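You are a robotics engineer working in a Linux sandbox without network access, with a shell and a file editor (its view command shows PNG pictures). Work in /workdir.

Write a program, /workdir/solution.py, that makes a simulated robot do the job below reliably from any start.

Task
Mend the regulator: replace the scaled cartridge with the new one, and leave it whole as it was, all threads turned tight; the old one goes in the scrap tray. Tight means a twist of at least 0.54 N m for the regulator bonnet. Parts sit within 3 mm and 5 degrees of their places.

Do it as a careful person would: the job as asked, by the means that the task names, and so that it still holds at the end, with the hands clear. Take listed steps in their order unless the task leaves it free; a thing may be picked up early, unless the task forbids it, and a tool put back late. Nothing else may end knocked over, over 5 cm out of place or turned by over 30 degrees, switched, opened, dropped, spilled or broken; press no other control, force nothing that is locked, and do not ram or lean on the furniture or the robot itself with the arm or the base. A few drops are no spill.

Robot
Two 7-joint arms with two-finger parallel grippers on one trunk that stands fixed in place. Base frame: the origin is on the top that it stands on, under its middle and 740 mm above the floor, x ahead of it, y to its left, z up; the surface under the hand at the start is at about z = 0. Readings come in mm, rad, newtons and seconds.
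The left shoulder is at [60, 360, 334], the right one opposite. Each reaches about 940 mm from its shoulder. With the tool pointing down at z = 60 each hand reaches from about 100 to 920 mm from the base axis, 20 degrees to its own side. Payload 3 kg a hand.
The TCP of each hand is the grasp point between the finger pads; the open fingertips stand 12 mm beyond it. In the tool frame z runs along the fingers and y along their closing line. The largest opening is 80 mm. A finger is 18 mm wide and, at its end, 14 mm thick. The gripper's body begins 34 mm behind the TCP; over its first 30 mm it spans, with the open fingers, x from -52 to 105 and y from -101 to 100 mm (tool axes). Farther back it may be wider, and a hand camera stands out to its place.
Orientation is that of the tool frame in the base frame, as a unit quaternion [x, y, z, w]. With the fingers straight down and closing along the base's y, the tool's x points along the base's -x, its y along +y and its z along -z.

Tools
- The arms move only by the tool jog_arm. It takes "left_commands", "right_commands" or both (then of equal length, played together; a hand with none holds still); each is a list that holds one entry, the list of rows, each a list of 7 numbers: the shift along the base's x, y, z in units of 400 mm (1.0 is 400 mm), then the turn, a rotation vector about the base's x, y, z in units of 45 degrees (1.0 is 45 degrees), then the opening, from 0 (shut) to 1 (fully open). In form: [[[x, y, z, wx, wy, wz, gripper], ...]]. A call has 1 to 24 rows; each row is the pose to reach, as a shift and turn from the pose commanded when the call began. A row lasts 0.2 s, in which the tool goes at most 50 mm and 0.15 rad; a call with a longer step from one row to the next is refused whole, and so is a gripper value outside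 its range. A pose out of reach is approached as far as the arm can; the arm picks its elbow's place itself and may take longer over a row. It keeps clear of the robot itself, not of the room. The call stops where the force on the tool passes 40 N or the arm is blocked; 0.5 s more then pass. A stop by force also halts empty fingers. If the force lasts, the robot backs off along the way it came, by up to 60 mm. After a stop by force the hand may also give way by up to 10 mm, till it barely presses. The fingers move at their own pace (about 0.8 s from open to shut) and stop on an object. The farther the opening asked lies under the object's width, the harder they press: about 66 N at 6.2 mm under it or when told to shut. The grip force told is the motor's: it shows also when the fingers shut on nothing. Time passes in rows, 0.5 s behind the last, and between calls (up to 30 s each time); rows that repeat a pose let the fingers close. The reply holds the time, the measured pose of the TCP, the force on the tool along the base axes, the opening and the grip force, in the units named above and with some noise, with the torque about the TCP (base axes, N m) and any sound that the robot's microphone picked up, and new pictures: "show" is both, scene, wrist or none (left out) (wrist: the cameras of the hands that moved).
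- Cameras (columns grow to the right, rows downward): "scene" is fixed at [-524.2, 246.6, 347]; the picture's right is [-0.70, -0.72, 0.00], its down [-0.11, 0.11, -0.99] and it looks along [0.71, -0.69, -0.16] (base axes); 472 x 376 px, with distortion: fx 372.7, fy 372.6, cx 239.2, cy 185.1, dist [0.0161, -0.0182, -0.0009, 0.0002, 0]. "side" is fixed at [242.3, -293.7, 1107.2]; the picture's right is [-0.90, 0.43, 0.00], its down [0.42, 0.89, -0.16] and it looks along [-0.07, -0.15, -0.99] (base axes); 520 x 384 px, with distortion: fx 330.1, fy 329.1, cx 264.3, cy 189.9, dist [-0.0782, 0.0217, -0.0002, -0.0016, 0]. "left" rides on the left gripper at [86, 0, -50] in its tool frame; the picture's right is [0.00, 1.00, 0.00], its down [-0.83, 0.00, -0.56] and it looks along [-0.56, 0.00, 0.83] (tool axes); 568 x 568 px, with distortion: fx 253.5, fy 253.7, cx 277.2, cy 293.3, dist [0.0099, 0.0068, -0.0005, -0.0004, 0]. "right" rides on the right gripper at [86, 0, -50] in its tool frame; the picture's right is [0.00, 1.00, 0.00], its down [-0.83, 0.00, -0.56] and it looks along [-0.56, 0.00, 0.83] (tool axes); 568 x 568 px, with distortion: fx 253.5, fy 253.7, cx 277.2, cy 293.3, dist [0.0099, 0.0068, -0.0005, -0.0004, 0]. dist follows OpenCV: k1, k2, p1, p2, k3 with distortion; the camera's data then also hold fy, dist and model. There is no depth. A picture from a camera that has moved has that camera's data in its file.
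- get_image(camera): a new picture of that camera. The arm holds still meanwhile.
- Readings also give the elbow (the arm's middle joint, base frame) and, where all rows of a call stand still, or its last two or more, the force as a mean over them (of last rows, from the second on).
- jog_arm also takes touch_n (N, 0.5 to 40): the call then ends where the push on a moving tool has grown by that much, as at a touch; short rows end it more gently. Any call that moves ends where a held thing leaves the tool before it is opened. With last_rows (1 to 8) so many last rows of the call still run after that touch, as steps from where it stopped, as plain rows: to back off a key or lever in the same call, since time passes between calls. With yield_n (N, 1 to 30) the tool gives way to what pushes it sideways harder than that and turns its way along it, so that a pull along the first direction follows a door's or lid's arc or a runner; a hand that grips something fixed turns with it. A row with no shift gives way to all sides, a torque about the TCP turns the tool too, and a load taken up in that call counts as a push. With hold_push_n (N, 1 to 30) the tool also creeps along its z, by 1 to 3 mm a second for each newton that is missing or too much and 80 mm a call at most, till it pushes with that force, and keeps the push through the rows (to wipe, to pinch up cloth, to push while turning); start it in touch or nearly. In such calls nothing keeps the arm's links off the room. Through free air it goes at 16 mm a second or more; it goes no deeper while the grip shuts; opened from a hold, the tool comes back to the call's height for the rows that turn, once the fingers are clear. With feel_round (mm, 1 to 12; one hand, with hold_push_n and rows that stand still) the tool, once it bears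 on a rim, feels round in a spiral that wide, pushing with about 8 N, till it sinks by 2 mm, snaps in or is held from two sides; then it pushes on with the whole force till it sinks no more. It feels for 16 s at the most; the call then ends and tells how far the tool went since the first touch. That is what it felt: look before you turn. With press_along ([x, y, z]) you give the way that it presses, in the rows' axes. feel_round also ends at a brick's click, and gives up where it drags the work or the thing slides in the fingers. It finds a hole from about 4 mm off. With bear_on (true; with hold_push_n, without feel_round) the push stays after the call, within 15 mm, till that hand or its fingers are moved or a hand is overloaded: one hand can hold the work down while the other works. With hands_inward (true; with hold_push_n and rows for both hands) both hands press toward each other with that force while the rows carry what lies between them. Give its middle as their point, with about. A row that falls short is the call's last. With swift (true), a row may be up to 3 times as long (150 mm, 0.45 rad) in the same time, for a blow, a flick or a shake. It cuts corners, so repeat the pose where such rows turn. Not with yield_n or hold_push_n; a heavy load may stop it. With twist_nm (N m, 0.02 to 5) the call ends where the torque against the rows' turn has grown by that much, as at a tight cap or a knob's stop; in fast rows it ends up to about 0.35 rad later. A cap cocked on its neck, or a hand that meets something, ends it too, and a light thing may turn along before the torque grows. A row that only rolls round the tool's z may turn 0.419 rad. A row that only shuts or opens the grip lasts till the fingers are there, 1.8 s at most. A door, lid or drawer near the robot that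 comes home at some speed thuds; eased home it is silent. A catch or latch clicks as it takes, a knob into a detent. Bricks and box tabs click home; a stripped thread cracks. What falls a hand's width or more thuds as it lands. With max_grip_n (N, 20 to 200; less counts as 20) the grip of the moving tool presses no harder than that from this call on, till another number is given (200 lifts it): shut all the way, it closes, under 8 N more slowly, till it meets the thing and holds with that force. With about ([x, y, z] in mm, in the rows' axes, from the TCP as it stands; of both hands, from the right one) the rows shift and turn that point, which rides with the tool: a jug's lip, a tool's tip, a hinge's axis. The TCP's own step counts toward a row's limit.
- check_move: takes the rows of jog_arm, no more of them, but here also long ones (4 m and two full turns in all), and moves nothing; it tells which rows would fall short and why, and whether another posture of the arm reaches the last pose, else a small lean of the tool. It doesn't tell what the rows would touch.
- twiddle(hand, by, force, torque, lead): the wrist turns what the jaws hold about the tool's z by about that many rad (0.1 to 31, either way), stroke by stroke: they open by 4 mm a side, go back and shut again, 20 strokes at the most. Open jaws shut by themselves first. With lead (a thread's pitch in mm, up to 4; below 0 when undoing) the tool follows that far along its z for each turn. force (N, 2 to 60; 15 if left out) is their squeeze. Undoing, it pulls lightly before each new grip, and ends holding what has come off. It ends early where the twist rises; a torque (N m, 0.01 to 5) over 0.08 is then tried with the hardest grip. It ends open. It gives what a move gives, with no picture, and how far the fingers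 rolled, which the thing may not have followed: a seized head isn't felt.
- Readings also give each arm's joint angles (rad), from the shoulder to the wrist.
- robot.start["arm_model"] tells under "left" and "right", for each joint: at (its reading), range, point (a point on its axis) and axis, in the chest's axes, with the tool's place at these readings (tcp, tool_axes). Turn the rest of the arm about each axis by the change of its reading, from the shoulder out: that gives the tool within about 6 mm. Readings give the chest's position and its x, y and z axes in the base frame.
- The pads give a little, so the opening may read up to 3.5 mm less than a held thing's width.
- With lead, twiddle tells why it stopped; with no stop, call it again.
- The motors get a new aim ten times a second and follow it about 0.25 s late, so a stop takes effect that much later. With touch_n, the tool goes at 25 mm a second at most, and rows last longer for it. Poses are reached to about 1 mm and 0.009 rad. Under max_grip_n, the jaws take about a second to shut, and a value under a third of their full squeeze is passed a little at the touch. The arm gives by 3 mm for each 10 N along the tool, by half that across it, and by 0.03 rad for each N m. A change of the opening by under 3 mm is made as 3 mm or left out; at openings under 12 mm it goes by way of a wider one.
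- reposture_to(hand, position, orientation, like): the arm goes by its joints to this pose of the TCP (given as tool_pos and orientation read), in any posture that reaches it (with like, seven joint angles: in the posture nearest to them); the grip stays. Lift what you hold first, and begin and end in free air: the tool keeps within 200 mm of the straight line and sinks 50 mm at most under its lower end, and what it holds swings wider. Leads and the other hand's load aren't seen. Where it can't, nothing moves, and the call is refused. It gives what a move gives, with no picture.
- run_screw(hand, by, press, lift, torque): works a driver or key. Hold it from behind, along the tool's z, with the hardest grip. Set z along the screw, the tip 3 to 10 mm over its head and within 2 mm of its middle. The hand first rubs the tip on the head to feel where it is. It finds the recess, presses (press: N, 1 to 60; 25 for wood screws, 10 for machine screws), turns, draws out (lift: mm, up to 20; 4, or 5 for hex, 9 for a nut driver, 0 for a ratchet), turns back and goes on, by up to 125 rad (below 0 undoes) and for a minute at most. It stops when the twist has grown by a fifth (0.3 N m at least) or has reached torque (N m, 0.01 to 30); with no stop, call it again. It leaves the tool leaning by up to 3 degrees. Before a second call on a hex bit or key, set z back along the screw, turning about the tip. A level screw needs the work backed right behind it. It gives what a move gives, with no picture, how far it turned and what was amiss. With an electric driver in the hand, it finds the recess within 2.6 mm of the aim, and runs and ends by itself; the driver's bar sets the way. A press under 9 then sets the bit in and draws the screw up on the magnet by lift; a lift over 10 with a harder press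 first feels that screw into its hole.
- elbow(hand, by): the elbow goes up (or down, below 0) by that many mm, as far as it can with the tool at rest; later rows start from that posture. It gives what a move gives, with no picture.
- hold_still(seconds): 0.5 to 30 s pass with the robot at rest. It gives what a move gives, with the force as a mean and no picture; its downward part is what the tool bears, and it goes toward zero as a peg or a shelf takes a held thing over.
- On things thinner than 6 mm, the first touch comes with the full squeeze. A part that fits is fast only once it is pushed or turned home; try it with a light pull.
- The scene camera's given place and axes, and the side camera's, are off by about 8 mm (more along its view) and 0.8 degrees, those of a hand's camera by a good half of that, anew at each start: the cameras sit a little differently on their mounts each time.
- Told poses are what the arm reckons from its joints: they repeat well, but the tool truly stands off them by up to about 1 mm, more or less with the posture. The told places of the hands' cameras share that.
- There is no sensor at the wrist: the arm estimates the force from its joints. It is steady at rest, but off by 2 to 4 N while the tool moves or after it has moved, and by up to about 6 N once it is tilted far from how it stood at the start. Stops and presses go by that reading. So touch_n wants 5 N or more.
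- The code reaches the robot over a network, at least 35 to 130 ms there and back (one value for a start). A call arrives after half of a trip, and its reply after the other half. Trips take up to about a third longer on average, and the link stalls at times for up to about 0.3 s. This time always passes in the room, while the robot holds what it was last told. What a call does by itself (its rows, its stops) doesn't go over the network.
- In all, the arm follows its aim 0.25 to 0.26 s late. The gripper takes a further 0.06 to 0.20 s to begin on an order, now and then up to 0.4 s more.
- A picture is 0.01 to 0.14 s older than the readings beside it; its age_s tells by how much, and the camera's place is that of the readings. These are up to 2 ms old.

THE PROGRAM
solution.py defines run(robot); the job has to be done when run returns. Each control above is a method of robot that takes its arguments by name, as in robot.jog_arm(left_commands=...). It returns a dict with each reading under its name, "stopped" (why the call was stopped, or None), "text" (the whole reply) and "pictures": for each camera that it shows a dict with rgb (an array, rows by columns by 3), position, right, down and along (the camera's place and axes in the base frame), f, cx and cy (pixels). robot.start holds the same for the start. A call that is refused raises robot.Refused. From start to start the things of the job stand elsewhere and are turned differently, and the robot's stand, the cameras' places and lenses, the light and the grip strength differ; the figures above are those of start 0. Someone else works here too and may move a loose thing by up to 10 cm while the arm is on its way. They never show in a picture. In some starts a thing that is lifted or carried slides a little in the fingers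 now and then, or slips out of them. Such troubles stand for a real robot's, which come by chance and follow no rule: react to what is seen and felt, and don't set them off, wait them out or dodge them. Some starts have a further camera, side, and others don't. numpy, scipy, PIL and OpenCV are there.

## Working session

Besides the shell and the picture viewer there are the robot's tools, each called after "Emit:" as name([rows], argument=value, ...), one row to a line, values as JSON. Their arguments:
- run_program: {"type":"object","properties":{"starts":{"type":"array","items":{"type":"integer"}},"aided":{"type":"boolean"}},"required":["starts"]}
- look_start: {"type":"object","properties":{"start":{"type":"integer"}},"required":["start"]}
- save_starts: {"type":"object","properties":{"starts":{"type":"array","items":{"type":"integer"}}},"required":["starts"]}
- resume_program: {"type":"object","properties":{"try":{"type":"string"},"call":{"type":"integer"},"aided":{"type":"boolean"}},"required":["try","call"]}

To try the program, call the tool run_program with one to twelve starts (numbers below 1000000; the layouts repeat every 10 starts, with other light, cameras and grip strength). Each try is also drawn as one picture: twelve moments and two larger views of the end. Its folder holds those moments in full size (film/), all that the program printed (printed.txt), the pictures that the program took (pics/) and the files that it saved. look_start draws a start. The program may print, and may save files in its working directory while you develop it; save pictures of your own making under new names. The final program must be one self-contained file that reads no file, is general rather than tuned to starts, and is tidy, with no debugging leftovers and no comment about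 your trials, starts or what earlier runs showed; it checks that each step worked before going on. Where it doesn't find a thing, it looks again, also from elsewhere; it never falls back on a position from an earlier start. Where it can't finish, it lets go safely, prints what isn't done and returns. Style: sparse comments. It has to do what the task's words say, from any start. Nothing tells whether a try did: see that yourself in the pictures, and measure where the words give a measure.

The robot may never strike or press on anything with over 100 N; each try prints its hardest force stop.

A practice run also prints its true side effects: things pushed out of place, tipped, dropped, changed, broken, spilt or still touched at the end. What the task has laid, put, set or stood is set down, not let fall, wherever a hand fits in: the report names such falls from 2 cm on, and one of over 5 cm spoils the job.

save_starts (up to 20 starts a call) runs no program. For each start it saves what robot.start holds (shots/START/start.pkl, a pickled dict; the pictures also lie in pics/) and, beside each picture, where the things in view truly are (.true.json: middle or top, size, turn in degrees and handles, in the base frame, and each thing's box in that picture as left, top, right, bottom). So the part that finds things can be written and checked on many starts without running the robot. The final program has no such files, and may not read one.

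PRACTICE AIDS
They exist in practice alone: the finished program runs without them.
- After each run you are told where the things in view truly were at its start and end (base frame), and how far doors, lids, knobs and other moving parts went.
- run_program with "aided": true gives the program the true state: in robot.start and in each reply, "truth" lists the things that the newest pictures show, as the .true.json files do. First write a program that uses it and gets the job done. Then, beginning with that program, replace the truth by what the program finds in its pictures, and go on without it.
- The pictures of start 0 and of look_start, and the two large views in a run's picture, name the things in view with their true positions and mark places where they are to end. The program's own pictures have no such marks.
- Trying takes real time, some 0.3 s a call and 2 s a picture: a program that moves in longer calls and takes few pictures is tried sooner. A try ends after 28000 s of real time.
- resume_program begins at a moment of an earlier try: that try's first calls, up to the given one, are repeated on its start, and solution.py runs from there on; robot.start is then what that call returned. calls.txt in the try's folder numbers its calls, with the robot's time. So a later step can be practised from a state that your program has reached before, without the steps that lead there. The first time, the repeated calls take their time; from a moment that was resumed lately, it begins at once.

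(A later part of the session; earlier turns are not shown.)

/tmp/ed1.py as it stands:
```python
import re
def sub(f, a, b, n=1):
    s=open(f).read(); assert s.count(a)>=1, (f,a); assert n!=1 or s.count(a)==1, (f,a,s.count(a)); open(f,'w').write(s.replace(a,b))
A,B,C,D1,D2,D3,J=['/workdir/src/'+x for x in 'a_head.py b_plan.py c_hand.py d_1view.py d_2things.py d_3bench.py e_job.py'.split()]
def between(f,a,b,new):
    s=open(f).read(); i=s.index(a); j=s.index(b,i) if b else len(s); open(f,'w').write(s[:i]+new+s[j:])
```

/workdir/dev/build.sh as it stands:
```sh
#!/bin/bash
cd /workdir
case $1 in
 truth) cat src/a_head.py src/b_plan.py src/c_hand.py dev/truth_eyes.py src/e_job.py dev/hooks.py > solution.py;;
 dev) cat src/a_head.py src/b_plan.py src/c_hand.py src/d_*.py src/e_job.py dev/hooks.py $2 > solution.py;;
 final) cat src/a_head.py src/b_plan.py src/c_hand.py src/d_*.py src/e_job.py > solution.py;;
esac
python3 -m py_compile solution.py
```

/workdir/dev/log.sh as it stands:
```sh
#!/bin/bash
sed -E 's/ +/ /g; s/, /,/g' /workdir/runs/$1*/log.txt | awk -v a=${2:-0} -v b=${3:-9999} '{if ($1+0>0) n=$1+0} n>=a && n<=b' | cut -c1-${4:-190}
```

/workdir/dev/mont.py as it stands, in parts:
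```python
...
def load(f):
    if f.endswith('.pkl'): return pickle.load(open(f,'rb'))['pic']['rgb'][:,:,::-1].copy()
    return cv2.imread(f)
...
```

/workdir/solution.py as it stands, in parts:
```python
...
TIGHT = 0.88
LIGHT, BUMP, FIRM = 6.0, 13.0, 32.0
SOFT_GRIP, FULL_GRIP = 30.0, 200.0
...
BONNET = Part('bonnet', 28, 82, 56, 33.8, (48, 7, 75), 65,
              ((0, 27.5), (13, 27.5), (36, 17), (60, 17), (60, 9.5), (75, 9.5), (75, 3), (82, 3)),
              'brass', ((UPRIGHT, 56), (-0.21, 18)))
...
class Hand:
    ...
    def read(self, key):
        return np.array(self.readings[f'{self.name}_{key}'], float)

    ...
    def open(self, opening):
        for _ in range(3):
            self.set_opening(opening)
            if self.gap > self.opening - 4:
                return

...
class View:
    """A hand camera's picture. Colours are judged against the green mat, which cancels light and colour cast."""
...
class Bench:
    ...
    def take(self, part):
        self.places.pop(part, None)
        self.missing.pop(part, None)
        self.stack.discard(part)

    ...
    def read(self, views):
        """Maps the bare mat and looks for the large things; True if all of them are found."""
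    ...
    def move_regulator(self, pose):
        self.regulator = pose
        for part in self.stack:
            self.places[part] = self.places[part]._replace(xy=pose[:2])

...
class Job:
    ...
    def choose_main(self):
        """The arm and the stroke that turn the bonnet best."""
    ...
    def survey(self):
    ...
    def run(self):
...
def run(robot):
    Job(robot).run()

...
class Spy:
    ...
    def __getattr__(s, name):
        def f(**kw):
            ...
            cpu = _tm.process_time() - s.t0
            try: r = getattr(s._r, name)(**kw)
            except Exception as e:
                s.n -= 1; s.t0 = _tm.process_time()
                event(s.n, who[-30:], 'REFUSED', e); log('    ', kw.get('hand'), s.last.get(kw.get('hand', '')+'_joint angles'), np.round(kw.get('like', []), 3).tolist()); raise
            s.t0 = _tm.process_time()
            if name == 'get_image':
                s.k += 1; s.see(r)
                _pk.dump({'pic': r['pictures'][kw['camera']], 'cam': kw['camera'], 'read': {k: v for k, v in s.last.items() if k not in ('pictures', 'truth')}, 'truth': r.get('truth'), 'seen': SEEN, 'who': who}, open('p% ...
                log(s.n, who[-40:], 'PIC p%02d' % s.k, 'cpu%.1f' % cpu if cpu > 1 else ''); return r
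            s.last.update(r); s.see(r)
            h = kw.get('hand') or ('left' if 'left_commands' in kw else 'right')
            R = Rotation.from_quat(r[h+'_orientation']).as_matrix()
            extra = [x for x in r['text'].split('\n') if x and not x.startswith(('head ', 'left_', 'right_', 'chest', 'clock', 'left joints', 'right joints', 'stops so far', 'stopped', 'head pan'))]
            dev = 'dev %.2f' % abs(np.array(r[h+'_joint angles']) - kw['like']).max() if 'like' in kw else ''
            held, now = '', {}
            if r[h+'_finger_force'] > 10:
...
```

```bash
cd /workdir; dev/log.sh 045_start244 63 262 170 | grep -v 'travel\|# station' | cut -c1-150
```

```text
63 take_bonnet_off>unscrew l t163 [301.0,-149.3,141.2] y-122.5 F [-0.6,-2.3,-2.5] T -0.12 g 33.8 
!! 64 onnet_off>unscrew>rise>go stopped in row 4 (left hand): the held thing left the tool; the commanded pose is now the measured one
64 take_bonnet_off>unscrew>rise>go l t164 [301.4,-149.5,215.5] y-122.6 F [-0.4,-2.1,-0.1] T -0.07 g 0.0 STOP
!! 64 TROUBLE the bonnet slipped out of the fingers
65 take_bonnet_off>recall>probe l t166 [301.5,-149.3,215.9] y-122.6 F [1.9,-2.3,-0.4] T -0.25 g 0.0 
67 take_bonnet_off>recall>probe>descend>go l t168 [301.1,-149.5,200.9] y-122.1 F [0.4,-0.8,1.9] T -0.05 g 0.0 
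68 take_bonnet_off>recall>probe>feel l t174 [301.2,-149.5,174.9] y-122.1 F [-0.6,-0.7,3.7] T -0.02 g 0.0 
69 take_bonnet_off>recall>probe>feel l t177 [301.5,-149.9,164.8] y-122.1 F [-0.7,0.4,3.9] T 0.08 g 0.0 STOP
70 take_bonnet_off>recall>probe>feel l t178 [301.2,-149.8,166.8] y-122.1 F [-1.1,0.6,1.3] T 0.07 g 0.0 
71 take_bonnet_off>recall>probe>feel l t181 [301.1,-149.8,164.7] y-121.7 F [-0.7,-2.6,1.9] T 0.03 g 0.0 STOP
72 take_bonnet_off>recall>probe>rise>go l t182 [301.4,-149.4,214.9] y-121.7 F [0.2,-0.6,-1.1] T 0.05 g 0.0 
73 t_off>unscrew>reach_bonnet>approach>open l t184 [301.4,-149.4,214.8] y-121.7 F [0.3,-0.6,-0.8] T 0.05 g 57.3 
76 unscrew>reach_bonnet>approach>descend>go l t190 [301.1,-149.0,172.9] y162.8 F [-0.3,-0.5,0.8] T 0.02 g 57.3 
77 t_off>unscrew>reach_bonnet>approach>feel l t195 [301.0,-149.2,128.7] y162.8 F [0.1,-1.4,1.9] T -0.14 g 57.3 
78 t_off>unscrew>reach_bonnet>approach>feel l t196 [300.9,-149.2,126.6] y162.8 F [0.2,-1.3,3.5] T -0.08 g 57.3 
79 take_bonnet_off>unscrew>regrip>open l t198 [300.9,-149.2,126.6] y162.8 F [0.1,-1.4,3.7] T -0.09 g 57.3 
80 take_bonnet_off>unscrew>regrip>go l t201 [301.2,-149.3,126.9] y-122.8 F [-1.1,-1.4,1.4] T -0.23 g 57.3 
81 take_bonnet_off>unscrew>regrip>grip l t202 [301.3,-149.3,126.9] y-122.8 F [-0.9,-0.8,1.4] T -0.23 g 34.0 
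82 take_bonnet_off>unscrew>regrip>open l t204 [301.3,-149.3,126.9] y-122.8 F [-0.9,-0.7,1.2] T -0.24 g 58.0 
83 take_bonnet_off>unscrew>regrip>go l t207 [301.4,-149.1,126.8] y148.1 F [-1.9,-1.8,0.7] T -0.09 g 58.0 
84 take_bonnet_off>unscrew>regrip>grip l t209 [301.3,-149.2,126.8] y148.1 F [-2.1,-2.4,0.4] T -0.09 g 34.0 
85 take_bonnet_off>unscrew>regrip>open l t210 [301.3,-149.2,126.7] y148.1 F [-1.8,-2.0,0.5] T -0.1 g 58.0 
86 take_bonnet_off>unscrew>regrip>go l t213 [301.5,-149.3,126.6] y88.4 F [0.2,-2.0,0.6] T -0.13 g 58.0 
87 take_bonnet_off>unscrew>regrip>grip l t214 [301.3,-149.4,126.7] y88.4 F [-0.7,-2.0,0.8] T -0.14 g 34.0 
88 take_bonnet_off>unscrew l t220 [301.0,-149.6,128.1] y-153.0 F [-0.2,-1.0,-1.3] T -1.62 g 34.0 
89 take_bonnet_off>unscrew l t222 [301.9,-148.8,128.5] y-125.0 F [0.1,0.7,0.8] T -1.55 g 33.9 
90 take_bonnet_off>unscrew l t223 [301.9,-149.2,128.8] y-124.7 F [-0.4,-1.8,1.4] T -0.27 g 33.9 STOP
91 take_bonnet_off>unscrew>regrip>open l t226 [302.1,-148.8,127.8] y-124.8 F [-0.7,-1.3,2.6] T -0.27 g 57.9 
92 take_bonnet_off>unscrew>regrip>go l t230 [300.7,-148.7,126.7] y88.1 F [0.3,-2.5,1.1] T -0.16 g 57.9 
93 take_bonnet_off>unscrew>regrip>grip l t232 [300.9,-148.8,126.8] y88.1 F [0.0,-1.8,1.4] T -0.17 g 34.0 
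94 take_bonnet_off>unscrew l t235 [301.1,-148.8,129.1] y-122.8 F [-0.1,-2.1,-2.3] T -0.14 g 34.0 
95 take_bonnet_off>unscrew l t238 [301.1,-148.8,141.1] y-122.9 F [-0.8,-0.7,-2.1] T -0.22 g 34.0 
96 take_bonnet_off>unscrew>rise>go l t239 [301.1,-148.9,214.8] y-122.9 F [-0.3,-2.9,-1.5] T -0.22 g 34.0 
99 take_bonnet_off>park PIC p07 
100 take_bonnet_off>park>set_down>feel l t250 [271.7,87.8,80.2] y-11.0 F [0.4,-1.9,0.1] T 0.08 g 34.0 
101 take_bonnet_off>park>set_down>feel l t255 [271.7,88.1,62.6] y-11.0 F [0.6,-1.8,1.0] T -0.08 g 34.0 
102 take_bonnet_off>park>set_down>feel l t258 [272.0,87.9,56.7] y-11.0 F [-0.7,-1.9,1.5] T -0.04 g 34.0 STOP
103 ke_bonnet_off>park>set_down>release>open l t259 [272.0,87.9,56.7] y-11.0 F [-0.5,-2.1,2.2] T -0.04 g 58.0 
104 take_bonnet_off>park>rise>go l t261 [271.5,88.4,215.0] y-11.0 F [-0.1,-1.3,0.2] T -0.11 g 58.0 
105 take_spring_out>lift>pick>approach>open l t264 cpu1.4 [271.6,88.3,215.0] y-11.0 F [-0.1,-1.2,0.3] T -0.12 g 49.9 
108 lift>pick>approach>descend>go l t272 [301.0,-149.3,139.8] y-69.3 F [0.4,-0.3,1.9] T 0.0 g 49.9 
109 take_spring_out>lift>pick>approach>feel l t275 [301.4,-149.2,111.1] y-69.3 F [0.7,0.9,2.6] T -0.03 g 49.9 
110 take_spring_out>lift>pick>grip l t277 [301.4,-149.2,111.1] y-69.3 F [0.6,0.7,2.5] T -0.03 g 25.1 
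111 take_spring_out>lift>pick l t281 [301.2,-149.7,151.2] y-69.3 F [0.0,-1.3,-0.9] T -0.13 g 25.1 
112 take_spring_out>lift>pick>rise>go l t282 [301.4,-149.2,214.8] y-69.3 F [-0.4,-1.0,0.5] T -0.11 g 25.1 
115 take_spring_out>park PIC p08 
116 take_spring_out>park>set_down>feel l t294 [175.9,-151.8,57.1] y9.6 F [-0.4,-1.5,2.9] T -0.2 g 25.1 
117 take_spring_out>park>set_down>feel l t300 [176.0,-152.1,39.3] y9.6 F [-0.6,-1.6,1.0] T 0.0 g 25.1 
118 take_spring_out>park>set_down>feel l t304 [176.5,-152.0,33.1] y9.8 F [-0.6,-1.0,1.7] T 0.0 g 25.1 STOP
119 ke_spring_out>park>set_down>release>open l t305 [176.5,-152.0,33.0] y9.8 F [-0.5,-1.1,1.4] T -0.01 g 49.0 
120 take_spring_out>park>rise>go l t307 [175.8,-151.8,215.1] y9.6 F [-0.5,-2.4,-0.3] T -0.22 g 49.0 
121 scrap_old>fetch>lift>pick>approach>open r t312 cpu3.2 [414.4,-540.5,439.9] y179.9 F [-1.2,0.2,0.7] T 0.01 g 38.7 
129 lift>pick>approach>descend>go r t332 [301.6,-149.3,113.8] y47.2 F [-1.0,-0.1,-0.2] T 0.11 g 38.7 
130 fetch>lift>pick>approach>feel r t335 [301.1,-149.5,91.3] y47.3 F [-1.8,-0.2,-0.3] T 0.07 g 38.7 
131 scrap_old>fetch>lift>pick>grip r t337 [301.1,-149.6,91.3] y47.2 F [-1.8,-0.3,0.0] T 0.02 g 14.5 
132 scrap_old>fetch>lift>pick r t341 [301.0,-148.7,131.6] y47.3 F [-0.1,0.8,-0.4] T -0.12 g 14.5 
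133 fetch>lift>pick>rise>go r t342 [300.6,-149.1,214.9] y47.3 F [-1.3,-0.1,-0.9] T -0.12 g 14.5 
138 scrap_old PIC p09 
 # see_tray None [ 172. -616. 2.33]
139 scrap_old>set_down>feel r t358 [152.2,-635.3,81.8] y-68.0 F [-0.8,0.1,-0.5] T 0.19 g 14.5 
140 scrap_old>set_down>feel r t363 [152.2,-635.4,64.5] y-68.0 F [-2.4,0.0,-1.0] T 0.16 g 15.0 
141 scrap_old>set_down>feel r t367 [152.4,-635.6,57.5] y-68.0 F [-1.5,0.0,-0.2] T 0.09 g 15.0 STOP
142 scrap_old>set_down>release>open r t369 [152.4,-635.6,57.5] y-68.0 F [-1.7,0.0,-0.2] T 0.09 g 39.0 
143 scrap_old>rise>go r t371 [152.0,-634.6,214.8] y-68.1 F [-1.3,0.0,-1.7] T -0.02 g 39.0 
144 fit>fetch>lift>pick>approach>open l t374 cpu1.5 [271.0,688.2,439.8] y-86.0 F [-0.2,-1.1,-1.2] T -0.17 g 38.1 
152 fit_new>fit>fetch>lift>pick>approach PIC p10 
 # find_part new cartridge 0.88 [ 380. -281. 0. 1.57]
 # find_part new cartridge 0.22 [ 332. -211. 0. 1.57]
 # trace [ 382.04 -281.3 -0.04] 0.87
153 lift>pick>approach>descend>go l t395 [381.8,-281.0,94.4] y139.5 F [-2.0,-1.4,0.6] T -0.08 g 38.1 
154 fit_new>fit>fetch>lift>pick>approach PIC p11 
 # find_part new cartridge 0.97 [ 351.04 -330.3 0. 1.57]
 # find_part new cartridge 0.29 [ 337.04 -221.3 0. 1.57]
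 # trace [ 349.38 -329.48 -1.13] 0.91
!! 154 TROUBLE the new cartridge has been moved
155 recover>rise>go l t397 [382.0,-281.1,215.3] y139.5 F [0.5,-1.2,-1.8] T -0.07 g 38.1 
156 fit>fetch>lift>pick>approach>open l t400 cpu1.5 [381.9,-281.2,215.0] y139.5 F [0.5,-1.3,-1.8] T -0.07 g 38.1 
158 fit_new>fit>fetch>lift>pick>approach PIC p12 
 # find_part new cartridge 0.96 [ 350.38 -330.48 0. 1.57]
 # find_part new cartridge 0.15 [ 325.38 -205.48 0. 1.57]
 # trace [ 349.64 -329.6 0.25] 0.98
159 lift>pick>approach>descend>go l t408 [349.7,-329.2,94.2] y134.8 F [1.1,-2.1,1.7] T -0.1 g 38.1 
160 fit_new>fit>fetch>lift>pick>approach PIC p13 
 # find_part new cartridge 0.79 [ 351.64 -331.6 0. 1.57]
 # find_part new cartridge 0.10 [ 313.64 -277.6 0. 1.57]
 # trace [ 349.62 -329.74 0.2 ] 0.86
161 lift>pick>approach>descend>go l t410 [349.6,-329.8,75.7] y134.8 F [0.1,-2.0,1.7] T -0.09 g 38.1 
162 fetch>lift>pick>approach>feel l t414 [349.6,-329.5,53.6] y134.8 F [-0.1,-2.3,2.5] T -0.22 g 38.1 
163 fit_new>fit>fetch>lift>pick>grip l t415 [349.7,-329.5,53.7] y134.8 F [0.0,-2.4,2.6] T -0.21 g 14.5 
164 fit_new>fit>fetch>lift>pick l t417 [349.8,-329.9,78.2] y134.8 F [0.2,-1.7,-1.6] T -0.21 g 14.4 
165 fetch>lift>pick>rise>go l t419 [349.9,-329.6,215.0] y134.8 F [0.4,-0.3,-0.2] T -0.23 g 14.4 
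168 fit_new>fit>descend>go l t425 [300.6,-149.8,142.2] y140.5 F [-0.1,-1.8,2.1] T 0.01 g 14.4 
169 fit_new>fit>go l t426 [300.7,-149.7,142.4] y140.5 F [-0.2,-1.7,2.2] T 0.01 g 14.4 
170 fit_new>fit>feel l t432 [301.2,-149.8,123.9] y140.5 F [-1.9,1.1,10.0] T -0.19 g 14.4 
171 fit_new>fit>feel l t437 [302.6,-150.7,108.1] y140.6 F [-0.5,2.6,22.2] T -0.16 g 14.5 
172 fit_new>fit>feel l t442 [302.5,-150.2,102.7] y140.5 F [3.6,-2.6,2.8] T -0.29 g 14.4 STOP
173 fit_new>fit>feel l t443 [302.2,-149.8,102.9] y140.6 F [5.2,-8.3,-7.7] T -0.33 g 14.4 
174 fit_new>fit>feel l t448 [302.3,-150.0,102.8] y140.6 F [0.8,-0.9,12.3] T -0.34 g 14.4 
175 fit_new>fit>feel l t452 [302.0,-150.0,101.9] y140.6 F [2.5,-4.5,1.4] T -0.32 g 14.4 STOP
176 fit_new>fit>release>open l t454 [301.9,-150.0,101.8] y140.6 F [0.0,-2.0,1.0] T -0.29 g 38.4 
177 fit_new>fit>rise>go l t456 [301.5,-149.1,215.1] y140.6 F [-0.6,-1.5,-0.7] T -0.28 g 38.4 
178 fit_new>check_home>probe l t459 [301.5,-149.2,214.8] y140.6 F [-0.4,-1.6,-0.7] T -0.28 g 0.0 
180 fit_new>check_home>probe>descend>go l t463 [301.2,-149.3,147.6] y140.1 F [0.5,-0.5,0.9] T -0.04 g 0.0 
181 fit_new>check_home>probe>feel l t468 [301.6,-149.3,121.9] y140.1 F [0.8,-2.7,2.5] T -0.16 g 0.0 
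182 fit_new>check_home>probe>feel l t470 [301.6,-149.4,117.5] y140.1 F [-1.6,-1.0,2.8] T -0.18 g 0.0 STOP
183 fit_new>check_home>probe>feel l t471 [301.4,-149.3,119.6] y140.1 F [0.2,-1.2,0.9] T -0.17 g 0.0 
184 fit_new>check_home>probe>feel l t475 [301.3,-149.2,117.5] y140.1 F [-0.8,-2.6,1.6] T -0.2 g 0.0 STOP
185 fit_new>check_home>probe>go l t476 [301.2,-149.3,119.8] y139.7 F [-0.3,-2.0,1.0] T -0.12 g 0.0 
186 fit_new>check_home>probe>feel l t480 [301.2,-149.8,117.1] y139.7 F [-0.7,-1.7,1.1] T -0.19 g 0.0 STOP
187 fit_new>check_home>probe>feel l t482 [301.2,-149.6,119.0] y139.7 F [-0.7,-2.0,-1.6] T -0.07 g 0.0 
188 fit_new>check_home>probe>feel l t487 [301.3,-149.6,117.1] y139.7 F [-2.8,2.7,14.7] T -0.1 g 0.0 
189 fit_new>check_home>probe>feel l t491 [301.1,-149.6,116.9] y139.7 F [-0.3,0.5,3.0] T -0.15 g 0.0 STOP
190 fit_new>check_home>probe>rise>go l t492 [300.9,-149.5,214.8] y139.7 F [-0.9,-2.4,0.0] T -0.01 g 0.0 
!! 190 TROUBLE the new cartridge does not go home
191 fit>fetch>lift>pick>approach>open l t496 cpu1.6 [300.8,-149.5,214.9] y139.7 F [-0.9,-2.6,0.2] T -0.01 g 37.9 
193 lift>pick>approach>descend>go l t501 [300.7,-149.4,124.8] y139.7 F [0.6,-0.1,3.0] T -0.19 g 37.9 
194 fetch>lift>pick>approach>feel l t504 [301.4,-149.3,102.4] y139.7 F [-1.9,-1.4,2.2] T -0.19 g 37.9 
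195 fit_new>fit>fetch>lift>pick>grip l t506 [301.3,-149.4,102.3] y139.7 F [-1.8,-2.1,1.5] T -0.24 g 14.5 
196 fit_new>fit>fetch>lift>pick l t510 [301.4,-149.2,142.3] y139.7 F [-0.6,-0.8,-1.4] T -0.24 g 14.5 
197 fetch>lift>pick>rise>go l t511 [301.2,-149.5,214.9] y139.7 F [-2.3,-2.3,-0.8] T -0.37 g 14.5 
199 fit_new>fit>descend>go l t516 [300.7,-149.4,142.7] y139.7 F [-0.6,-0.8,0.9] T -0.06 g 14.5 
200 fit_new>fit>go l t517 [300.8,-149.3,142.8] y139.7 F [-0.6,-1.0,1.0] T -0.06 g 14.5 
201 fit_new>fit>feel l t522 [301.4,-149.2,124.6] y139.8 F [-0.6,1.7,12.4] T -0.13 g 14.4 
202 fit_new>fit>feel l t528 [302.2,-150.7,109.0] y139.8 F [-1.4,3.7,24.9] T -0.06 g 14.4 
203 fit_new>fit>feel l t529 [302.2,-150.5,109.0] y139.8 F [0.7,-3.8,1.3] T -0.2 g 14.4 STOP
204 fit_new>fit>feel l t530 [302.2,-150.5,109.0] y139.8 F [2.0,-6.1,-3.6] T -0.1 g 14.4 
205 fit_new>fit>feel l t535 [302.1,-150.5,109.0] y139.8 F [-1.0,-0.5,12.7] T -0.03 g 14.4 
206 fit_new>fit>feel l t539 [302.2,-150.4,108.5] y139.9 F [1.4,-4.7,2.1] T -0.03 g 14.4 STOP
207 fit_new>fit l t540 [301.8,-149.6,108.9] y140.0 F [2.4,-5.9,-6.9] T 0.0 g 14.2 
208 fit_new>fit>go l t541 [301.8,-149.6,108.9] y140.0 F [1.0,-6.4,1.1] T -0.06 g 14.2 
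209 fit_new>fit>feel l t545 [301.8,-150.2,107.0] y140.1 F [1.5,-4.5,1.2] T -0.11 g 14.2 STOP
210 fit_new>fit>feel l t546 [302.0,-149.8,107.1] y140.1 F [3.1,-7.3,-3.2] T -0.08 g 14.2 
211 fit_new>fit>feel l t552 [302.0,-149.7,107.1] y140.1 F [-0.2,-1.1,13.8] T -0.13 g 14.2 
212 fit_new>fit>feel l t556 [302.0,-150.0,106.6] y140.1 F [0.5,-1.5,2.3] T -0.07 g 14.2 STOP
213 fit_new>fit>release>open l t557 [302.1,-148.5,106.5] y140.1 F [-0.6,-3.2,1.7] T 0.02 g 38.2 
214 fit_new>fit>rise>go l t559 [301.9,-148.5,214.7] y140.1 F [-0.5,-1.9,0.9] T -0.01 g 38.2 
215 fit_new>check_home>probe l t561 [301.9,-148.5,214.7] y140.1 F [-0.4,-2.1,0.5] T -0.02 g 0.0 
217 fit_new>check_home>probe>descend>go l t566 [300.9,-149.4,148.0] y139.7 F [-0.4,-0.7,2.9] T -0.05 g 0.0 
218 fit_new>check_home>probe>feel l t571 [301.1,-149.3,122.4] y139.7 F [-0.5,-1.4,3.0] T -0.08 g 0.0 
219 fit_new>check_home>probe>feel l t572 [301.0,-149.3,122.4] y139.7 F [0.3,-1.7,3.0] T -0.18 g 0.0 STOP
220 fit_new>check_home>probe>feel l t573 [301.1,-149.2,124.8] y139.7 F [-0.8,-1.2,-0.1] T -0.19 g 0.0 
221 fit_new>check_home>probe>feel l t576 [301.0,-149.3,122.2] y139.7 F [1.4,-1.3,2.4] T -0.13 g 0.0 STOP
222 fit_new>check_home>probe>go l t577 [301.1,-149.2,124.1] y139.1 F [0.0,-1.6,0.8] T -0.25 g 0.0 
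223 fit_new>check_home>probe>feel l t581 [300.9,-150.0,122.0] y139.1 F [-0.9,-2.3,1.3] T -0.13 g 0.0 STOP
224 fit_new>check_home>probe>feel l t582 [301.0,-149.4,124.3] y139.1 F [-0.9,-2.2,0.0] T -0.12 g 0.0 
225 fit_new>check_home>probe>feel l t587 [301.1,-149.5,121.9] y139.1 F [-2.9,4.3,11.9] T -0.27 g 0.0 
226 fit_new>check_home>probe>feel l t592 [300.9,-149.7,121.7] y139.1 F [0.2,-1.3,2.3] T -0.13 g 0.0 STOP
227 fit_new>check_home>probe>rise>go l t593 [300.8,-149.4,215.1] y139.1 F [-0.3,-1.5,-0.1] T -0.2 g 0.0 
!! 227 TROUBLE the new cartridge does not go home
228 fit>fetch>lift>pick>approach>open l t596 cpu1.4 [300.8,-149.5,214.8] y139.1 F [-0.5,-1.6,0.1] T -0.2 g 37.9 
231 lift>pick>approach>descend>go l t604 [301.1,-149.4,131.5] y-166.9 F [0.5,-0.9,2.1] T -0.05 g 37.9 
232 fetch>lift>pick>approach>feel l t607 [301.4,-149.4,108.8] y-166.9 F [-0.9,-2.4,2.7] T -0.07 g 37.9 
233 fit_new>fit>fetch>lift>pick>grip l t608 [301.6,-149.9,109.3] y-166.8 F [-0.6,-4.6,2.4] T -0.1 g 14.5 
234 fit_new>fit>fetch>lift>pick l t613 [301.1,-149.4,149.2] y-166.9 F [-1.2,-2.0,-1.4] T -0.17 g 14.5 
235 fetch>lift>pick>rise>go l t614 [301.1,-148.9,215.2] y-166.9 F [-0.9,-1.9,-1.6] T -0.15 g 14.5 
237 fit_new>fit>descend>go l t618 [301.2,-149.7,144.5] y-166.4 F [-0.1,-2.3,1.4] T 0.07 g 14.5 
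238 fit_new>fit>go l t620 [301.3,-149.6,144.6] y-166.4 F [-0.2,-2.1,1.4] T 0.08 g 14.5 
239 fit_new>fit>feel l t625 [301.3,-149.7,126.2] y-166.3 F [-0.5,2.2,11.2] T -0.18 g 14.5 
240 fit_new>fit>feel l t630 [301.8,-150.1,109.9] y-166.3 F [-3.2,2.2,22.5] T -0.16 g 14.5 
241 fit_new>fit>feel l t635 [301.4,-149.9,99.8] y-166.4 F [-1.9,2.7,22.9] T -0.02 g 14.5 
242 fit_new>fit>feel l t640 [301.0,-150.0,94.7] y-166.3 F [-1.3,-1.1,2.3] T -0.08 g 14.5 STOP
243 fit_new>fit>release>open l t642 [301.0,-150.0,94.6] y-166.3 F [-1.2,-2.1,2.3] T -0.1 g 38.5 
244 fit_new>fit>rise>go l t644 [301.2,-149.7,214.9] y-166.3 F [0.1,-2.4,0.9] T -0.04 g 38.5 
245 fit_new>check_home>probe l t646 [301.2,-149.8,214.6] y-166.3 F [-0.1,-2.7,1.0] T -0.03 g 0.0 
247 fit_new>check_home>probe>descend>go l t651 [300.9,-149.0,148.1] y-148.3 F [-0.5,-2.0,1.8] T -0.24 g 0.0 
248 fit_new>check_home>probe>feel l t656 [300.9,-149.4,121.9] y-148.3 F [-1.1,-1.4,1.9] T -0.11 g 0.0 
249 fit_new>check_home>probe>feel l t661 [301.0,-149.3,106.8] y-148.3 F [-0.5,-1.0,1.9] T -0.18 g 0.0 STOP
250 fit_new>check_home>probe>rise>go l t663 [300.5,-149.2,214.8] y-148.2 F [-0.4,-0.9,0.0] T -0.29 g 0.0 
251 fit>fetch>lift>pick>approach>open l t666 cpu1.5 [300.4,-149.3,214.6] y-148.3 F [-0.4,-1.2,0.1] T -0.28 g 48.4 
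256 fit_spring>fit>fetch>lift>pick>approach PIC p14 
 # find_part spring 0.73 [ 177.47 -152.01 0. 1.57]
 # find_part spring 0.15 [ 260.47 -152.01 0. 1.57]
 # trace [ 176.28 -152.25 0.02] 1.00
257 lift>pick>approach>descend>go l t681 [176.1,-152.0,79.8] y13.8 F [-1.7,-0.4,3.0] T -0.15 g 48.4 
258 fit_spring>fit>fetch>lift>pick>approach PIC p15 
 # find_part spring 0.88 [ 176.28 -150.25 0. 1.57]
 # find_part spring 0.11 [ 256.28 -152.25 0. 1.57]
 # trace [ 176.1 -152.07 -0.15] 0.92
259 lift>pick>approach>descend>go l t684 [176.2,-151.8,62.2] y13.8 F [-1.0,-1.3,0.7] T -0.06 g 48.4 
260 fetch>lift>pick>approach>feel l t687 [176.5,-151.9,33.1] y13.8 F [-0.4,-0.7,0.7] T -0.07 g 48.4 
261 fit_spring>fit>fetch>lift>pick>grip l t689 [176.6,-152.0,33.2] y13.8 F [-0.4,-0.7,0.8] T -0.07 g 24.8 
262 fit_spring>fit>fetch>lift>pick l t691 [176.0,-151.4,57.9] y13.8 F [0.2,-2.3,-1.9] T -0.18 g 24.8 
```

```bash
cd /workdir; for d in runs/03[5-9]_* runs/04[0-5]_*; do [ -f $d/log.txt ] || continue; echo "${d##*/} $(grep 'fit_new>fit>feel' $d/log.txt | grep -v '^!!' | sed -E 's/ +/ /g; s/^[^[]*\[[^,]*,[^,]*, ?([0-9.]+)\].*F \[ ?([-0-9.]+), ?([-0-9.]+), ?([-0-9.]+)\].* g [0-9.]+ *(.*)/\1:\4\5/' | tr '\n' ' ' | cut -c1-150)"; done | sed 's/STOP/S/g; s/\[[^]]*\][^]]*\]//g' | awk 'NF>1' | tail -90
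```

```text
041_start1017 124.0:6.3 105.2:17.3 94.5:18.7 92.0:1.7S 
041_start1025 124.1:11.4 104.9:18.1 94.4:16.9 91.4:28.2 91.5:1.3S 
041_start1035 122.6:5.1 103.1:11.0 92.3:9.1 90.7:21.3 91.0:1.1S 
041_start1051 123.8:9.7 107.4:22.2 96.7:20.6 91.4:26.5 91.3:3.2S 
041_start1055 123.8:5.5 106.0:15.2 95.9:14.8 91.7:23.7 91.7:-1.1S 
041_start1060 125.9:7.3 105.9:10.9 95.1:11.0 94.0:27.6 94.3:1.1S 
041_start1061 124.0:8.1 102.6:11.4 92.0:10.8 91.8:27.1 92.0:1.6S 
041_start1065 123.9:7.8 105.2:17.0 94.7:16.4 91.5:27.0 91.5:1.6S 
041_start1085 123.7:9.8 103.0:11.4 92.6:12.9 91.4:1.2S 
041_start1102 126.0:6.6 108.1:17.8 97.7:16.6 94.2:26.1 94.3:2.0S 
041_start1115 122.9:8.1 102.8:11.6 92.5:10.7 91.5:3.4S 
041_start202 126.2:4.3 106.1:10.3 95.6:10.5 94.2:26.7 94.7:2.4S 
044_start240 125.5:5.6 105.1:6.9 94.4:6.7 93.5:23.1 93.8:1.7S 
044_start241 123.2:5.1 104.7:12.3 93.7:12.4 91.8:25.5 91.9:-0.1S 
044_start242 123.7:10.2 106.9:19.6 96.8:21.7 91.7:27.4 91.8:3.6S 
044_start243 122.8:10.0 102.4:14.5 92.5:14.5 91.2:2.0S 
044_start245 123.9:7.6 104.5:14.7 94.3:13.5 91.5:1.7S 
044_start246 128.7:22.1 106.5:20.5 96.8:24.2 96.8:2.7S 96.8:-3.0 96.8:14.0 96.8:1.8S 
044_start247 122.1:6.6 101.7:11.0 91.8:11.4 91.6:2.3S 
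044_start248 125.0:5.4 104.0:6.1 93.9:8.5 93.7:26.8 94.0:0.7S 
044_start249 125.7:9.6 104.3:11.8 93.8:11.6 94.0:4.5S 
044_start250 124.9:8.3 104.1:11.7 94.4:16.6 94.4:1.4S 
044_start252 126.3:11.4 108.2:18.9 98.1:18.6 93.9:27.2 93.9:4.1S 
045_start244 123.9:10.0 108.1:22.2 102.7:2.8S 102.9:-7.7 102.8:12.3 101.9:1.4S 124.6:12.4 109.0:24.9 109.0:1.3S 109.0:-3.6 109.0:12.7 108.5:2.1S 107.0:
```

```bash
cd /workdir; ls dev; sed -n 62,75p runs/044_start244/calls.txt | cut -c1-160; sed -n 1,40p runs/044_start244/log.txt | grep -v travel | cut -c1-170 | head -30; sed -n 1,60p src/d_1view.py
```

```text
base.py
build.sh
chk.sh
data.py
defer.py
drop.py
e1.py
e2.py
e3.py
e4.py
e5.py
e6.py
geo.py
hooks.py
kin.py
lay.py
log.sh
mont.py
probe_dev.py
spike.py
t_dbg.py
t_plan.py
truth_eyes.py
62 165.5 s jog_arm
63 168.1 s jog_arm
64 169.4 s jog_arm
65 171.3 s jog_arm
66 172.2 s reposture_to
67 173.6 s jog_arm
68 178.8 s jog_arm
69 184.1 s jog_arm
70 187.3 s jog_arm
71 188.5 s jog_arm
72 191.6 s reposture_to
73 194.0 s reposture_to
74 194.1 s get_image
75 198.9 s reposture_to
1 survey>go r t2  [413.7, -540.5, 440.2] y-0.0 F [-0.9, 1.7, -1.1] T -0.02 g 80.0   
2 survey r t4  [414.5, -540.4, 440.5] y90.4 F [-1.7, 0.4, 0.9] T -0.1 g 80.0   
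3 survey PIC p01 
4 survey r t6  [414.3, -540.5, 439.8] y-179.8 F [-0.3, 1.2, 0.3] T -0.03 g 80.0   
5 survey PIC p02 
6 survey>go l t8  [420.5, -90.7, 440.2] y0.2 F [0.3, -1.6, 0.0] T -0.07 g 80.0   
7 survey l t10  [420.2, -90.7, 439.9] y-89.8 F [-1.5, -2.8, 0.7] T -0.18 g 80.0   
8 survey PIC p03 
9 survey l t13  [420.2, -90.9, 439.4] y-179.7 F [0.9, 0.2, 1.3] T 0.11 g 80.0   
10 survey PIC p04 
   # trace [552.17 -91.09   0.13] 0.33
   # read True [ 296. -144.    0.] [ 168.   -616.      2.46] [552.17 -91.09   0.13]
   # find_part new cartridge 0.99 [ 383.   -282.      0.      1.57]
   # find_part new cartridge 0.17 [ 307.   -235.      0.      1.57]
   # find_part new cartridge 1.00 [ 382.   -281.      0.      1.57]
   # find_part new cartridge 0.12 [ 304.   -228.      0.      1.57]
   # find_part new cartridge 0.56 [ 381.   -279.      0.      1.57]
   # find_part new cartridge 0.09 [ 312.   -228.      0.      1.57]
   # find_part new cartridge 0.80 [ 380.   -283.      0.      1.57]
   # find_part new cartridge 0.08 [ 316.   -228.      0.      1.57]
   # find_part new cartridge 0.77 [ 380.   -283.      0.      1.57]
   # find_part new cartridge 0.07 [324.   -96.     0.     1.57]
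   # find_part new cartridge 0.95 [ 381.   -281.      0.      1.57]
   # find_part new cartridge 0.10 [ 324.   -188.      0.      1.57]
   # station r [ 296. -144.  121.] yaw 1.99 lean 0.00 sweep 2.6 room 28
   # station l [ 296. -144.  121.] yaw 2.86 lean 0.00 sweep 2.6 room 28
12 take_bonnet_off>unscrew>reach_bonnet>go l t41  [296.0, -144.3, 215.3] y104.2 F [-0.6, -1.5, 0.8] T -0.05 g 80.0   
13 take_bonnet_off>unscrew>reach_bonnet PIC p05 
14 take_bonnet_off>unscrew>reach_bonnet>go l t46  [295.9, -143.9, 215.0] y-136.4 F [0.7, -0.3, 0.3] T -0.1 g 80.0   
15 take_bonnet_off>unscrew>reach_bonnet PIC p06 


# Pictures

def disc(radius):
    return cv2.getStructuringElement(cv2.MORPH_ELLIPSE, (2 * int(radius) + 1,) * 2)


def mat_tone(tone):
    """The commonest tone among the greenest of a picture; the gripper's grey body, at its foot, tells the colour cast."""
    grey = np.median(tone[-4:], (0, 1))
    tones = cv2.GaussianBlur(tone, (0, 0), 2)[::4, ::4].reshape(-1, 3)
    tones = tones[tones[:, 2] > min(3.3, np.median(tones[:, 2]) - 0.1)]
    mat = np.median(tones[np.argsort(tones[:, 0] + 0.3 * tones[:, 1])[:len(tones) // 40]], 0)
    for _ in range(6):
        away = norm(tones[:, :2] - mat[:2])
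        mat = np.median(tones[away < away.min() + 0.09], 0)
    return mat if mat[0] < grey[0] - 0.07 else grey - np.float32([0.24, 0.07, 0.12])


class View:
    """A hand camera's picture. Colours are judged against the green mat, which cancels light and colour cast."""

    def __init__(self, picture, hand, hands):
        self.hand, self.rgb = hand, np.asarray(picture['rgb'])
        self.axes = np.array([picture[key] for key in ('right', 'down', 'along')], float)
        self.focal = np.array([picture['f'], picture.get('fy', picture['f'])])
        self.middle = np.array([picture['cx'], picture['cy']])
        self.lens = np.array(picture.get('dist', np.zeros(5)), float)
        self.tool, self.gap = self.axes.T @ hand.camera_axes, hand.gap
        self.origin = hand.pos + self.tool @ hand.camera_place
        pixels = np.mgrid[1.5:self.rgb.shape[0]:4, 1.5:self.rgb.shape[1]:4][::-1].transpose(1, 2, 0)
        bent = (pixels - self.middle) / self.focal
        flat = cv2.undistortPoints(bent.reshape(-1, 1, 2), np.eye(3), self.lens).reshape(pixels.shape)
        self.rays = unit(flat @ self.axes[:2] + self.axes[2])
        self.clear = self.full_size(~self.on_robot(hands) & (flat[..., 1] < 0.7))
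        self.scale = self.focal[0] / self.origin[2]
        self.layers = self.tell_colours()

    def closed(self, image, millimetres):
        return cv2.morphologyEx(image, cv2.MORPH_CLOSE, disc(1 + millimetres * self.scale))

    def tell_colours(self):
        red, green, blue = np.moveaxis(np.log(cv2.GaussianBlur(np.float32(self.rgb), (0, 0), 0.7) + 4), 2, 0)
        tone = np.stack([red - green, blue - green, green], 2)
        red, blue, light = np.moveaxis(tone - mat_tone(tone), 2, 0)
        grey = np.log(cv2.GaussianBlur(self.rgb.mean(2, np.float32), (0, 0), 0.6) + 25)
        fine = (self.closed(grey, 2.5) + self.closed(-grey, 2.5)) / (0.72 + self.scale / 2)
        tinted = np.maximum(ramp(np.hypot(red, blue), 0.07, 0.19), ramp(light, -1.5, -2.0))
        thing = self.closed(np.maximum(tinted, ramp(fine, 0.09, 0.18)), 2.5)
        brass, glare = tinted * ramp(red - blue, 0.35, 0.65), ramp(self.rgb[..., 0], 225, 245)
        brass = np.maximum(brass, glare * cv2.dilate(brass, disc(1 + 7 * self.scale)))
        black, white = ramp(light, -0.45, -1.0), tinted * (1 - brass) * ramp(light, -0.15, 0.2)
        bluish = ramp(blue - red, 0.2, 0.45)
        return {'thing': thing, 'mat': 1 - thing, 'wiry': self.closed(ramp(fine, 0.07, 0.2), 6), 'black': black, 'lit': 1 - black,
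                'white': white, 'dull': 1 - white, 'brass': brass, 'plain': 1 - brass, 'grey': thing * (1 - brass),
                'brown': np.maximum(tinted * ramp(red - blue, 0.13, 0.27), black * (1 - bluish)),
                'motley': self.closed(np.max([bluish, ramp(light, -0.2, -0.7) * tinted, brass], 0), 8)}

    def project(self, points, mount=None):
```

```bash
cd /workdir; python3 - <<'E'
exec(open('/tmp/ed1.py').read())
sub(A,'LIGHT, BUMP, FIRM = 6.0, 13.0, 32.0','LIGHT, BUMP, FIRM = 6.0, 13.0, 36.0')
import pickle,base64,zlib
d='/workdir/runs/044_start244/'
blob=base64.b64encode(zlib.compress(pickle.dumps([pickle.load(open(d+'p%02d.pkl'%k,'rb')) for k in range(5)]))).decode()
open('/tmp/res244.py','w').write('''
import base64 as _b, zlib as _z
_REC = _pk.loads(_z.decompress(_b.b64decode(%r)))
def _run(spy):
    now = dict(spy.start); spy.start = _REC[0]; spy.last = {**_REC[0], **now}
    job = Job(spy); readings = job.hands[0].readings
    for rec in _REC[1:]:
        hand = job.hands[rec['cam'] == 'left']; readings.update(rec['read'])
        job.views.append(View(rec['pic'], hand, job.hands)); hand.rest = hand.q
    job.survey(); job.survey = lambda: None
    job.strokes, job.main = job.choose_main()
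    readings.update(now)
    for hand in job.hands:
        hand.aim, hand.aim_rot, hand.opening, hand.perch = hand.pos, hand.rot, min(hand.gap, 80), hand.q
    job.bench.move_regulator(np.array([301.31, -149.38, 0.0]))
    job.bench.take(BONNET); job.bench.missing[BONNET] = job.bench.regulator[:2]
    job.run()
''' % blob)
E
dev/build.sh dev /tmp/res244.py; ls -la solution.py
```

```text
-rw-r--r-- 1 agent agent 5474649 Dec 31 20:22 solution.py
```

Emit:
resume_program(try="044_start244", call=71)

```text
start 244: the program ran to its end; ended at 1063 s after 369 calls; force stops 0; side effects: none; picture: runs/046_start244/film.png
truly, at the start (base frame, mm): new cartridge middle [382.0, -282.0, 28.0], turned -160.0 degrees; regulator bonnet middle [301.0, -150.0, 106.0], turned -90.0 degrees; scrap tray top [169.0, -615.0, 4.0], turned -129.0 degrees; leaflet middle [557.0, -92.0, 133.0], turned -82.0 degrees; bonnet spanner middle [320.0, -425.0, 22.0], turned -20.0 degrees; tool rest middle [320.0, -425.0, 10.0], turned -20.0 degrees; scrap tray middle [169.0, -615.0, 13.0], turned -129.0 degrees
truly, at the end (base frame, mm): new cartridge middle [301.0, -150.0, 66.0], turned -159.0 degrees; regulator bonnet middle [301.0, -150.0, 106.0], turned 115.0 degrees; scaled cartridge middle [153.0, -635.0, 32.0], turned 105.0 degrees; scrap tray top [169.0, -615.0, 4.0], turned -129.0 degrees; inlet strainer middle [166.0, 750.0, 12.0], turned -90.0 degrees
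20 TROUBLE the fingers did not find the spring
91 TROUBLE the spring is not to be seen
152 TROUBLE the spring is not to be seen
END t1062 calls 369 cpu 116
```

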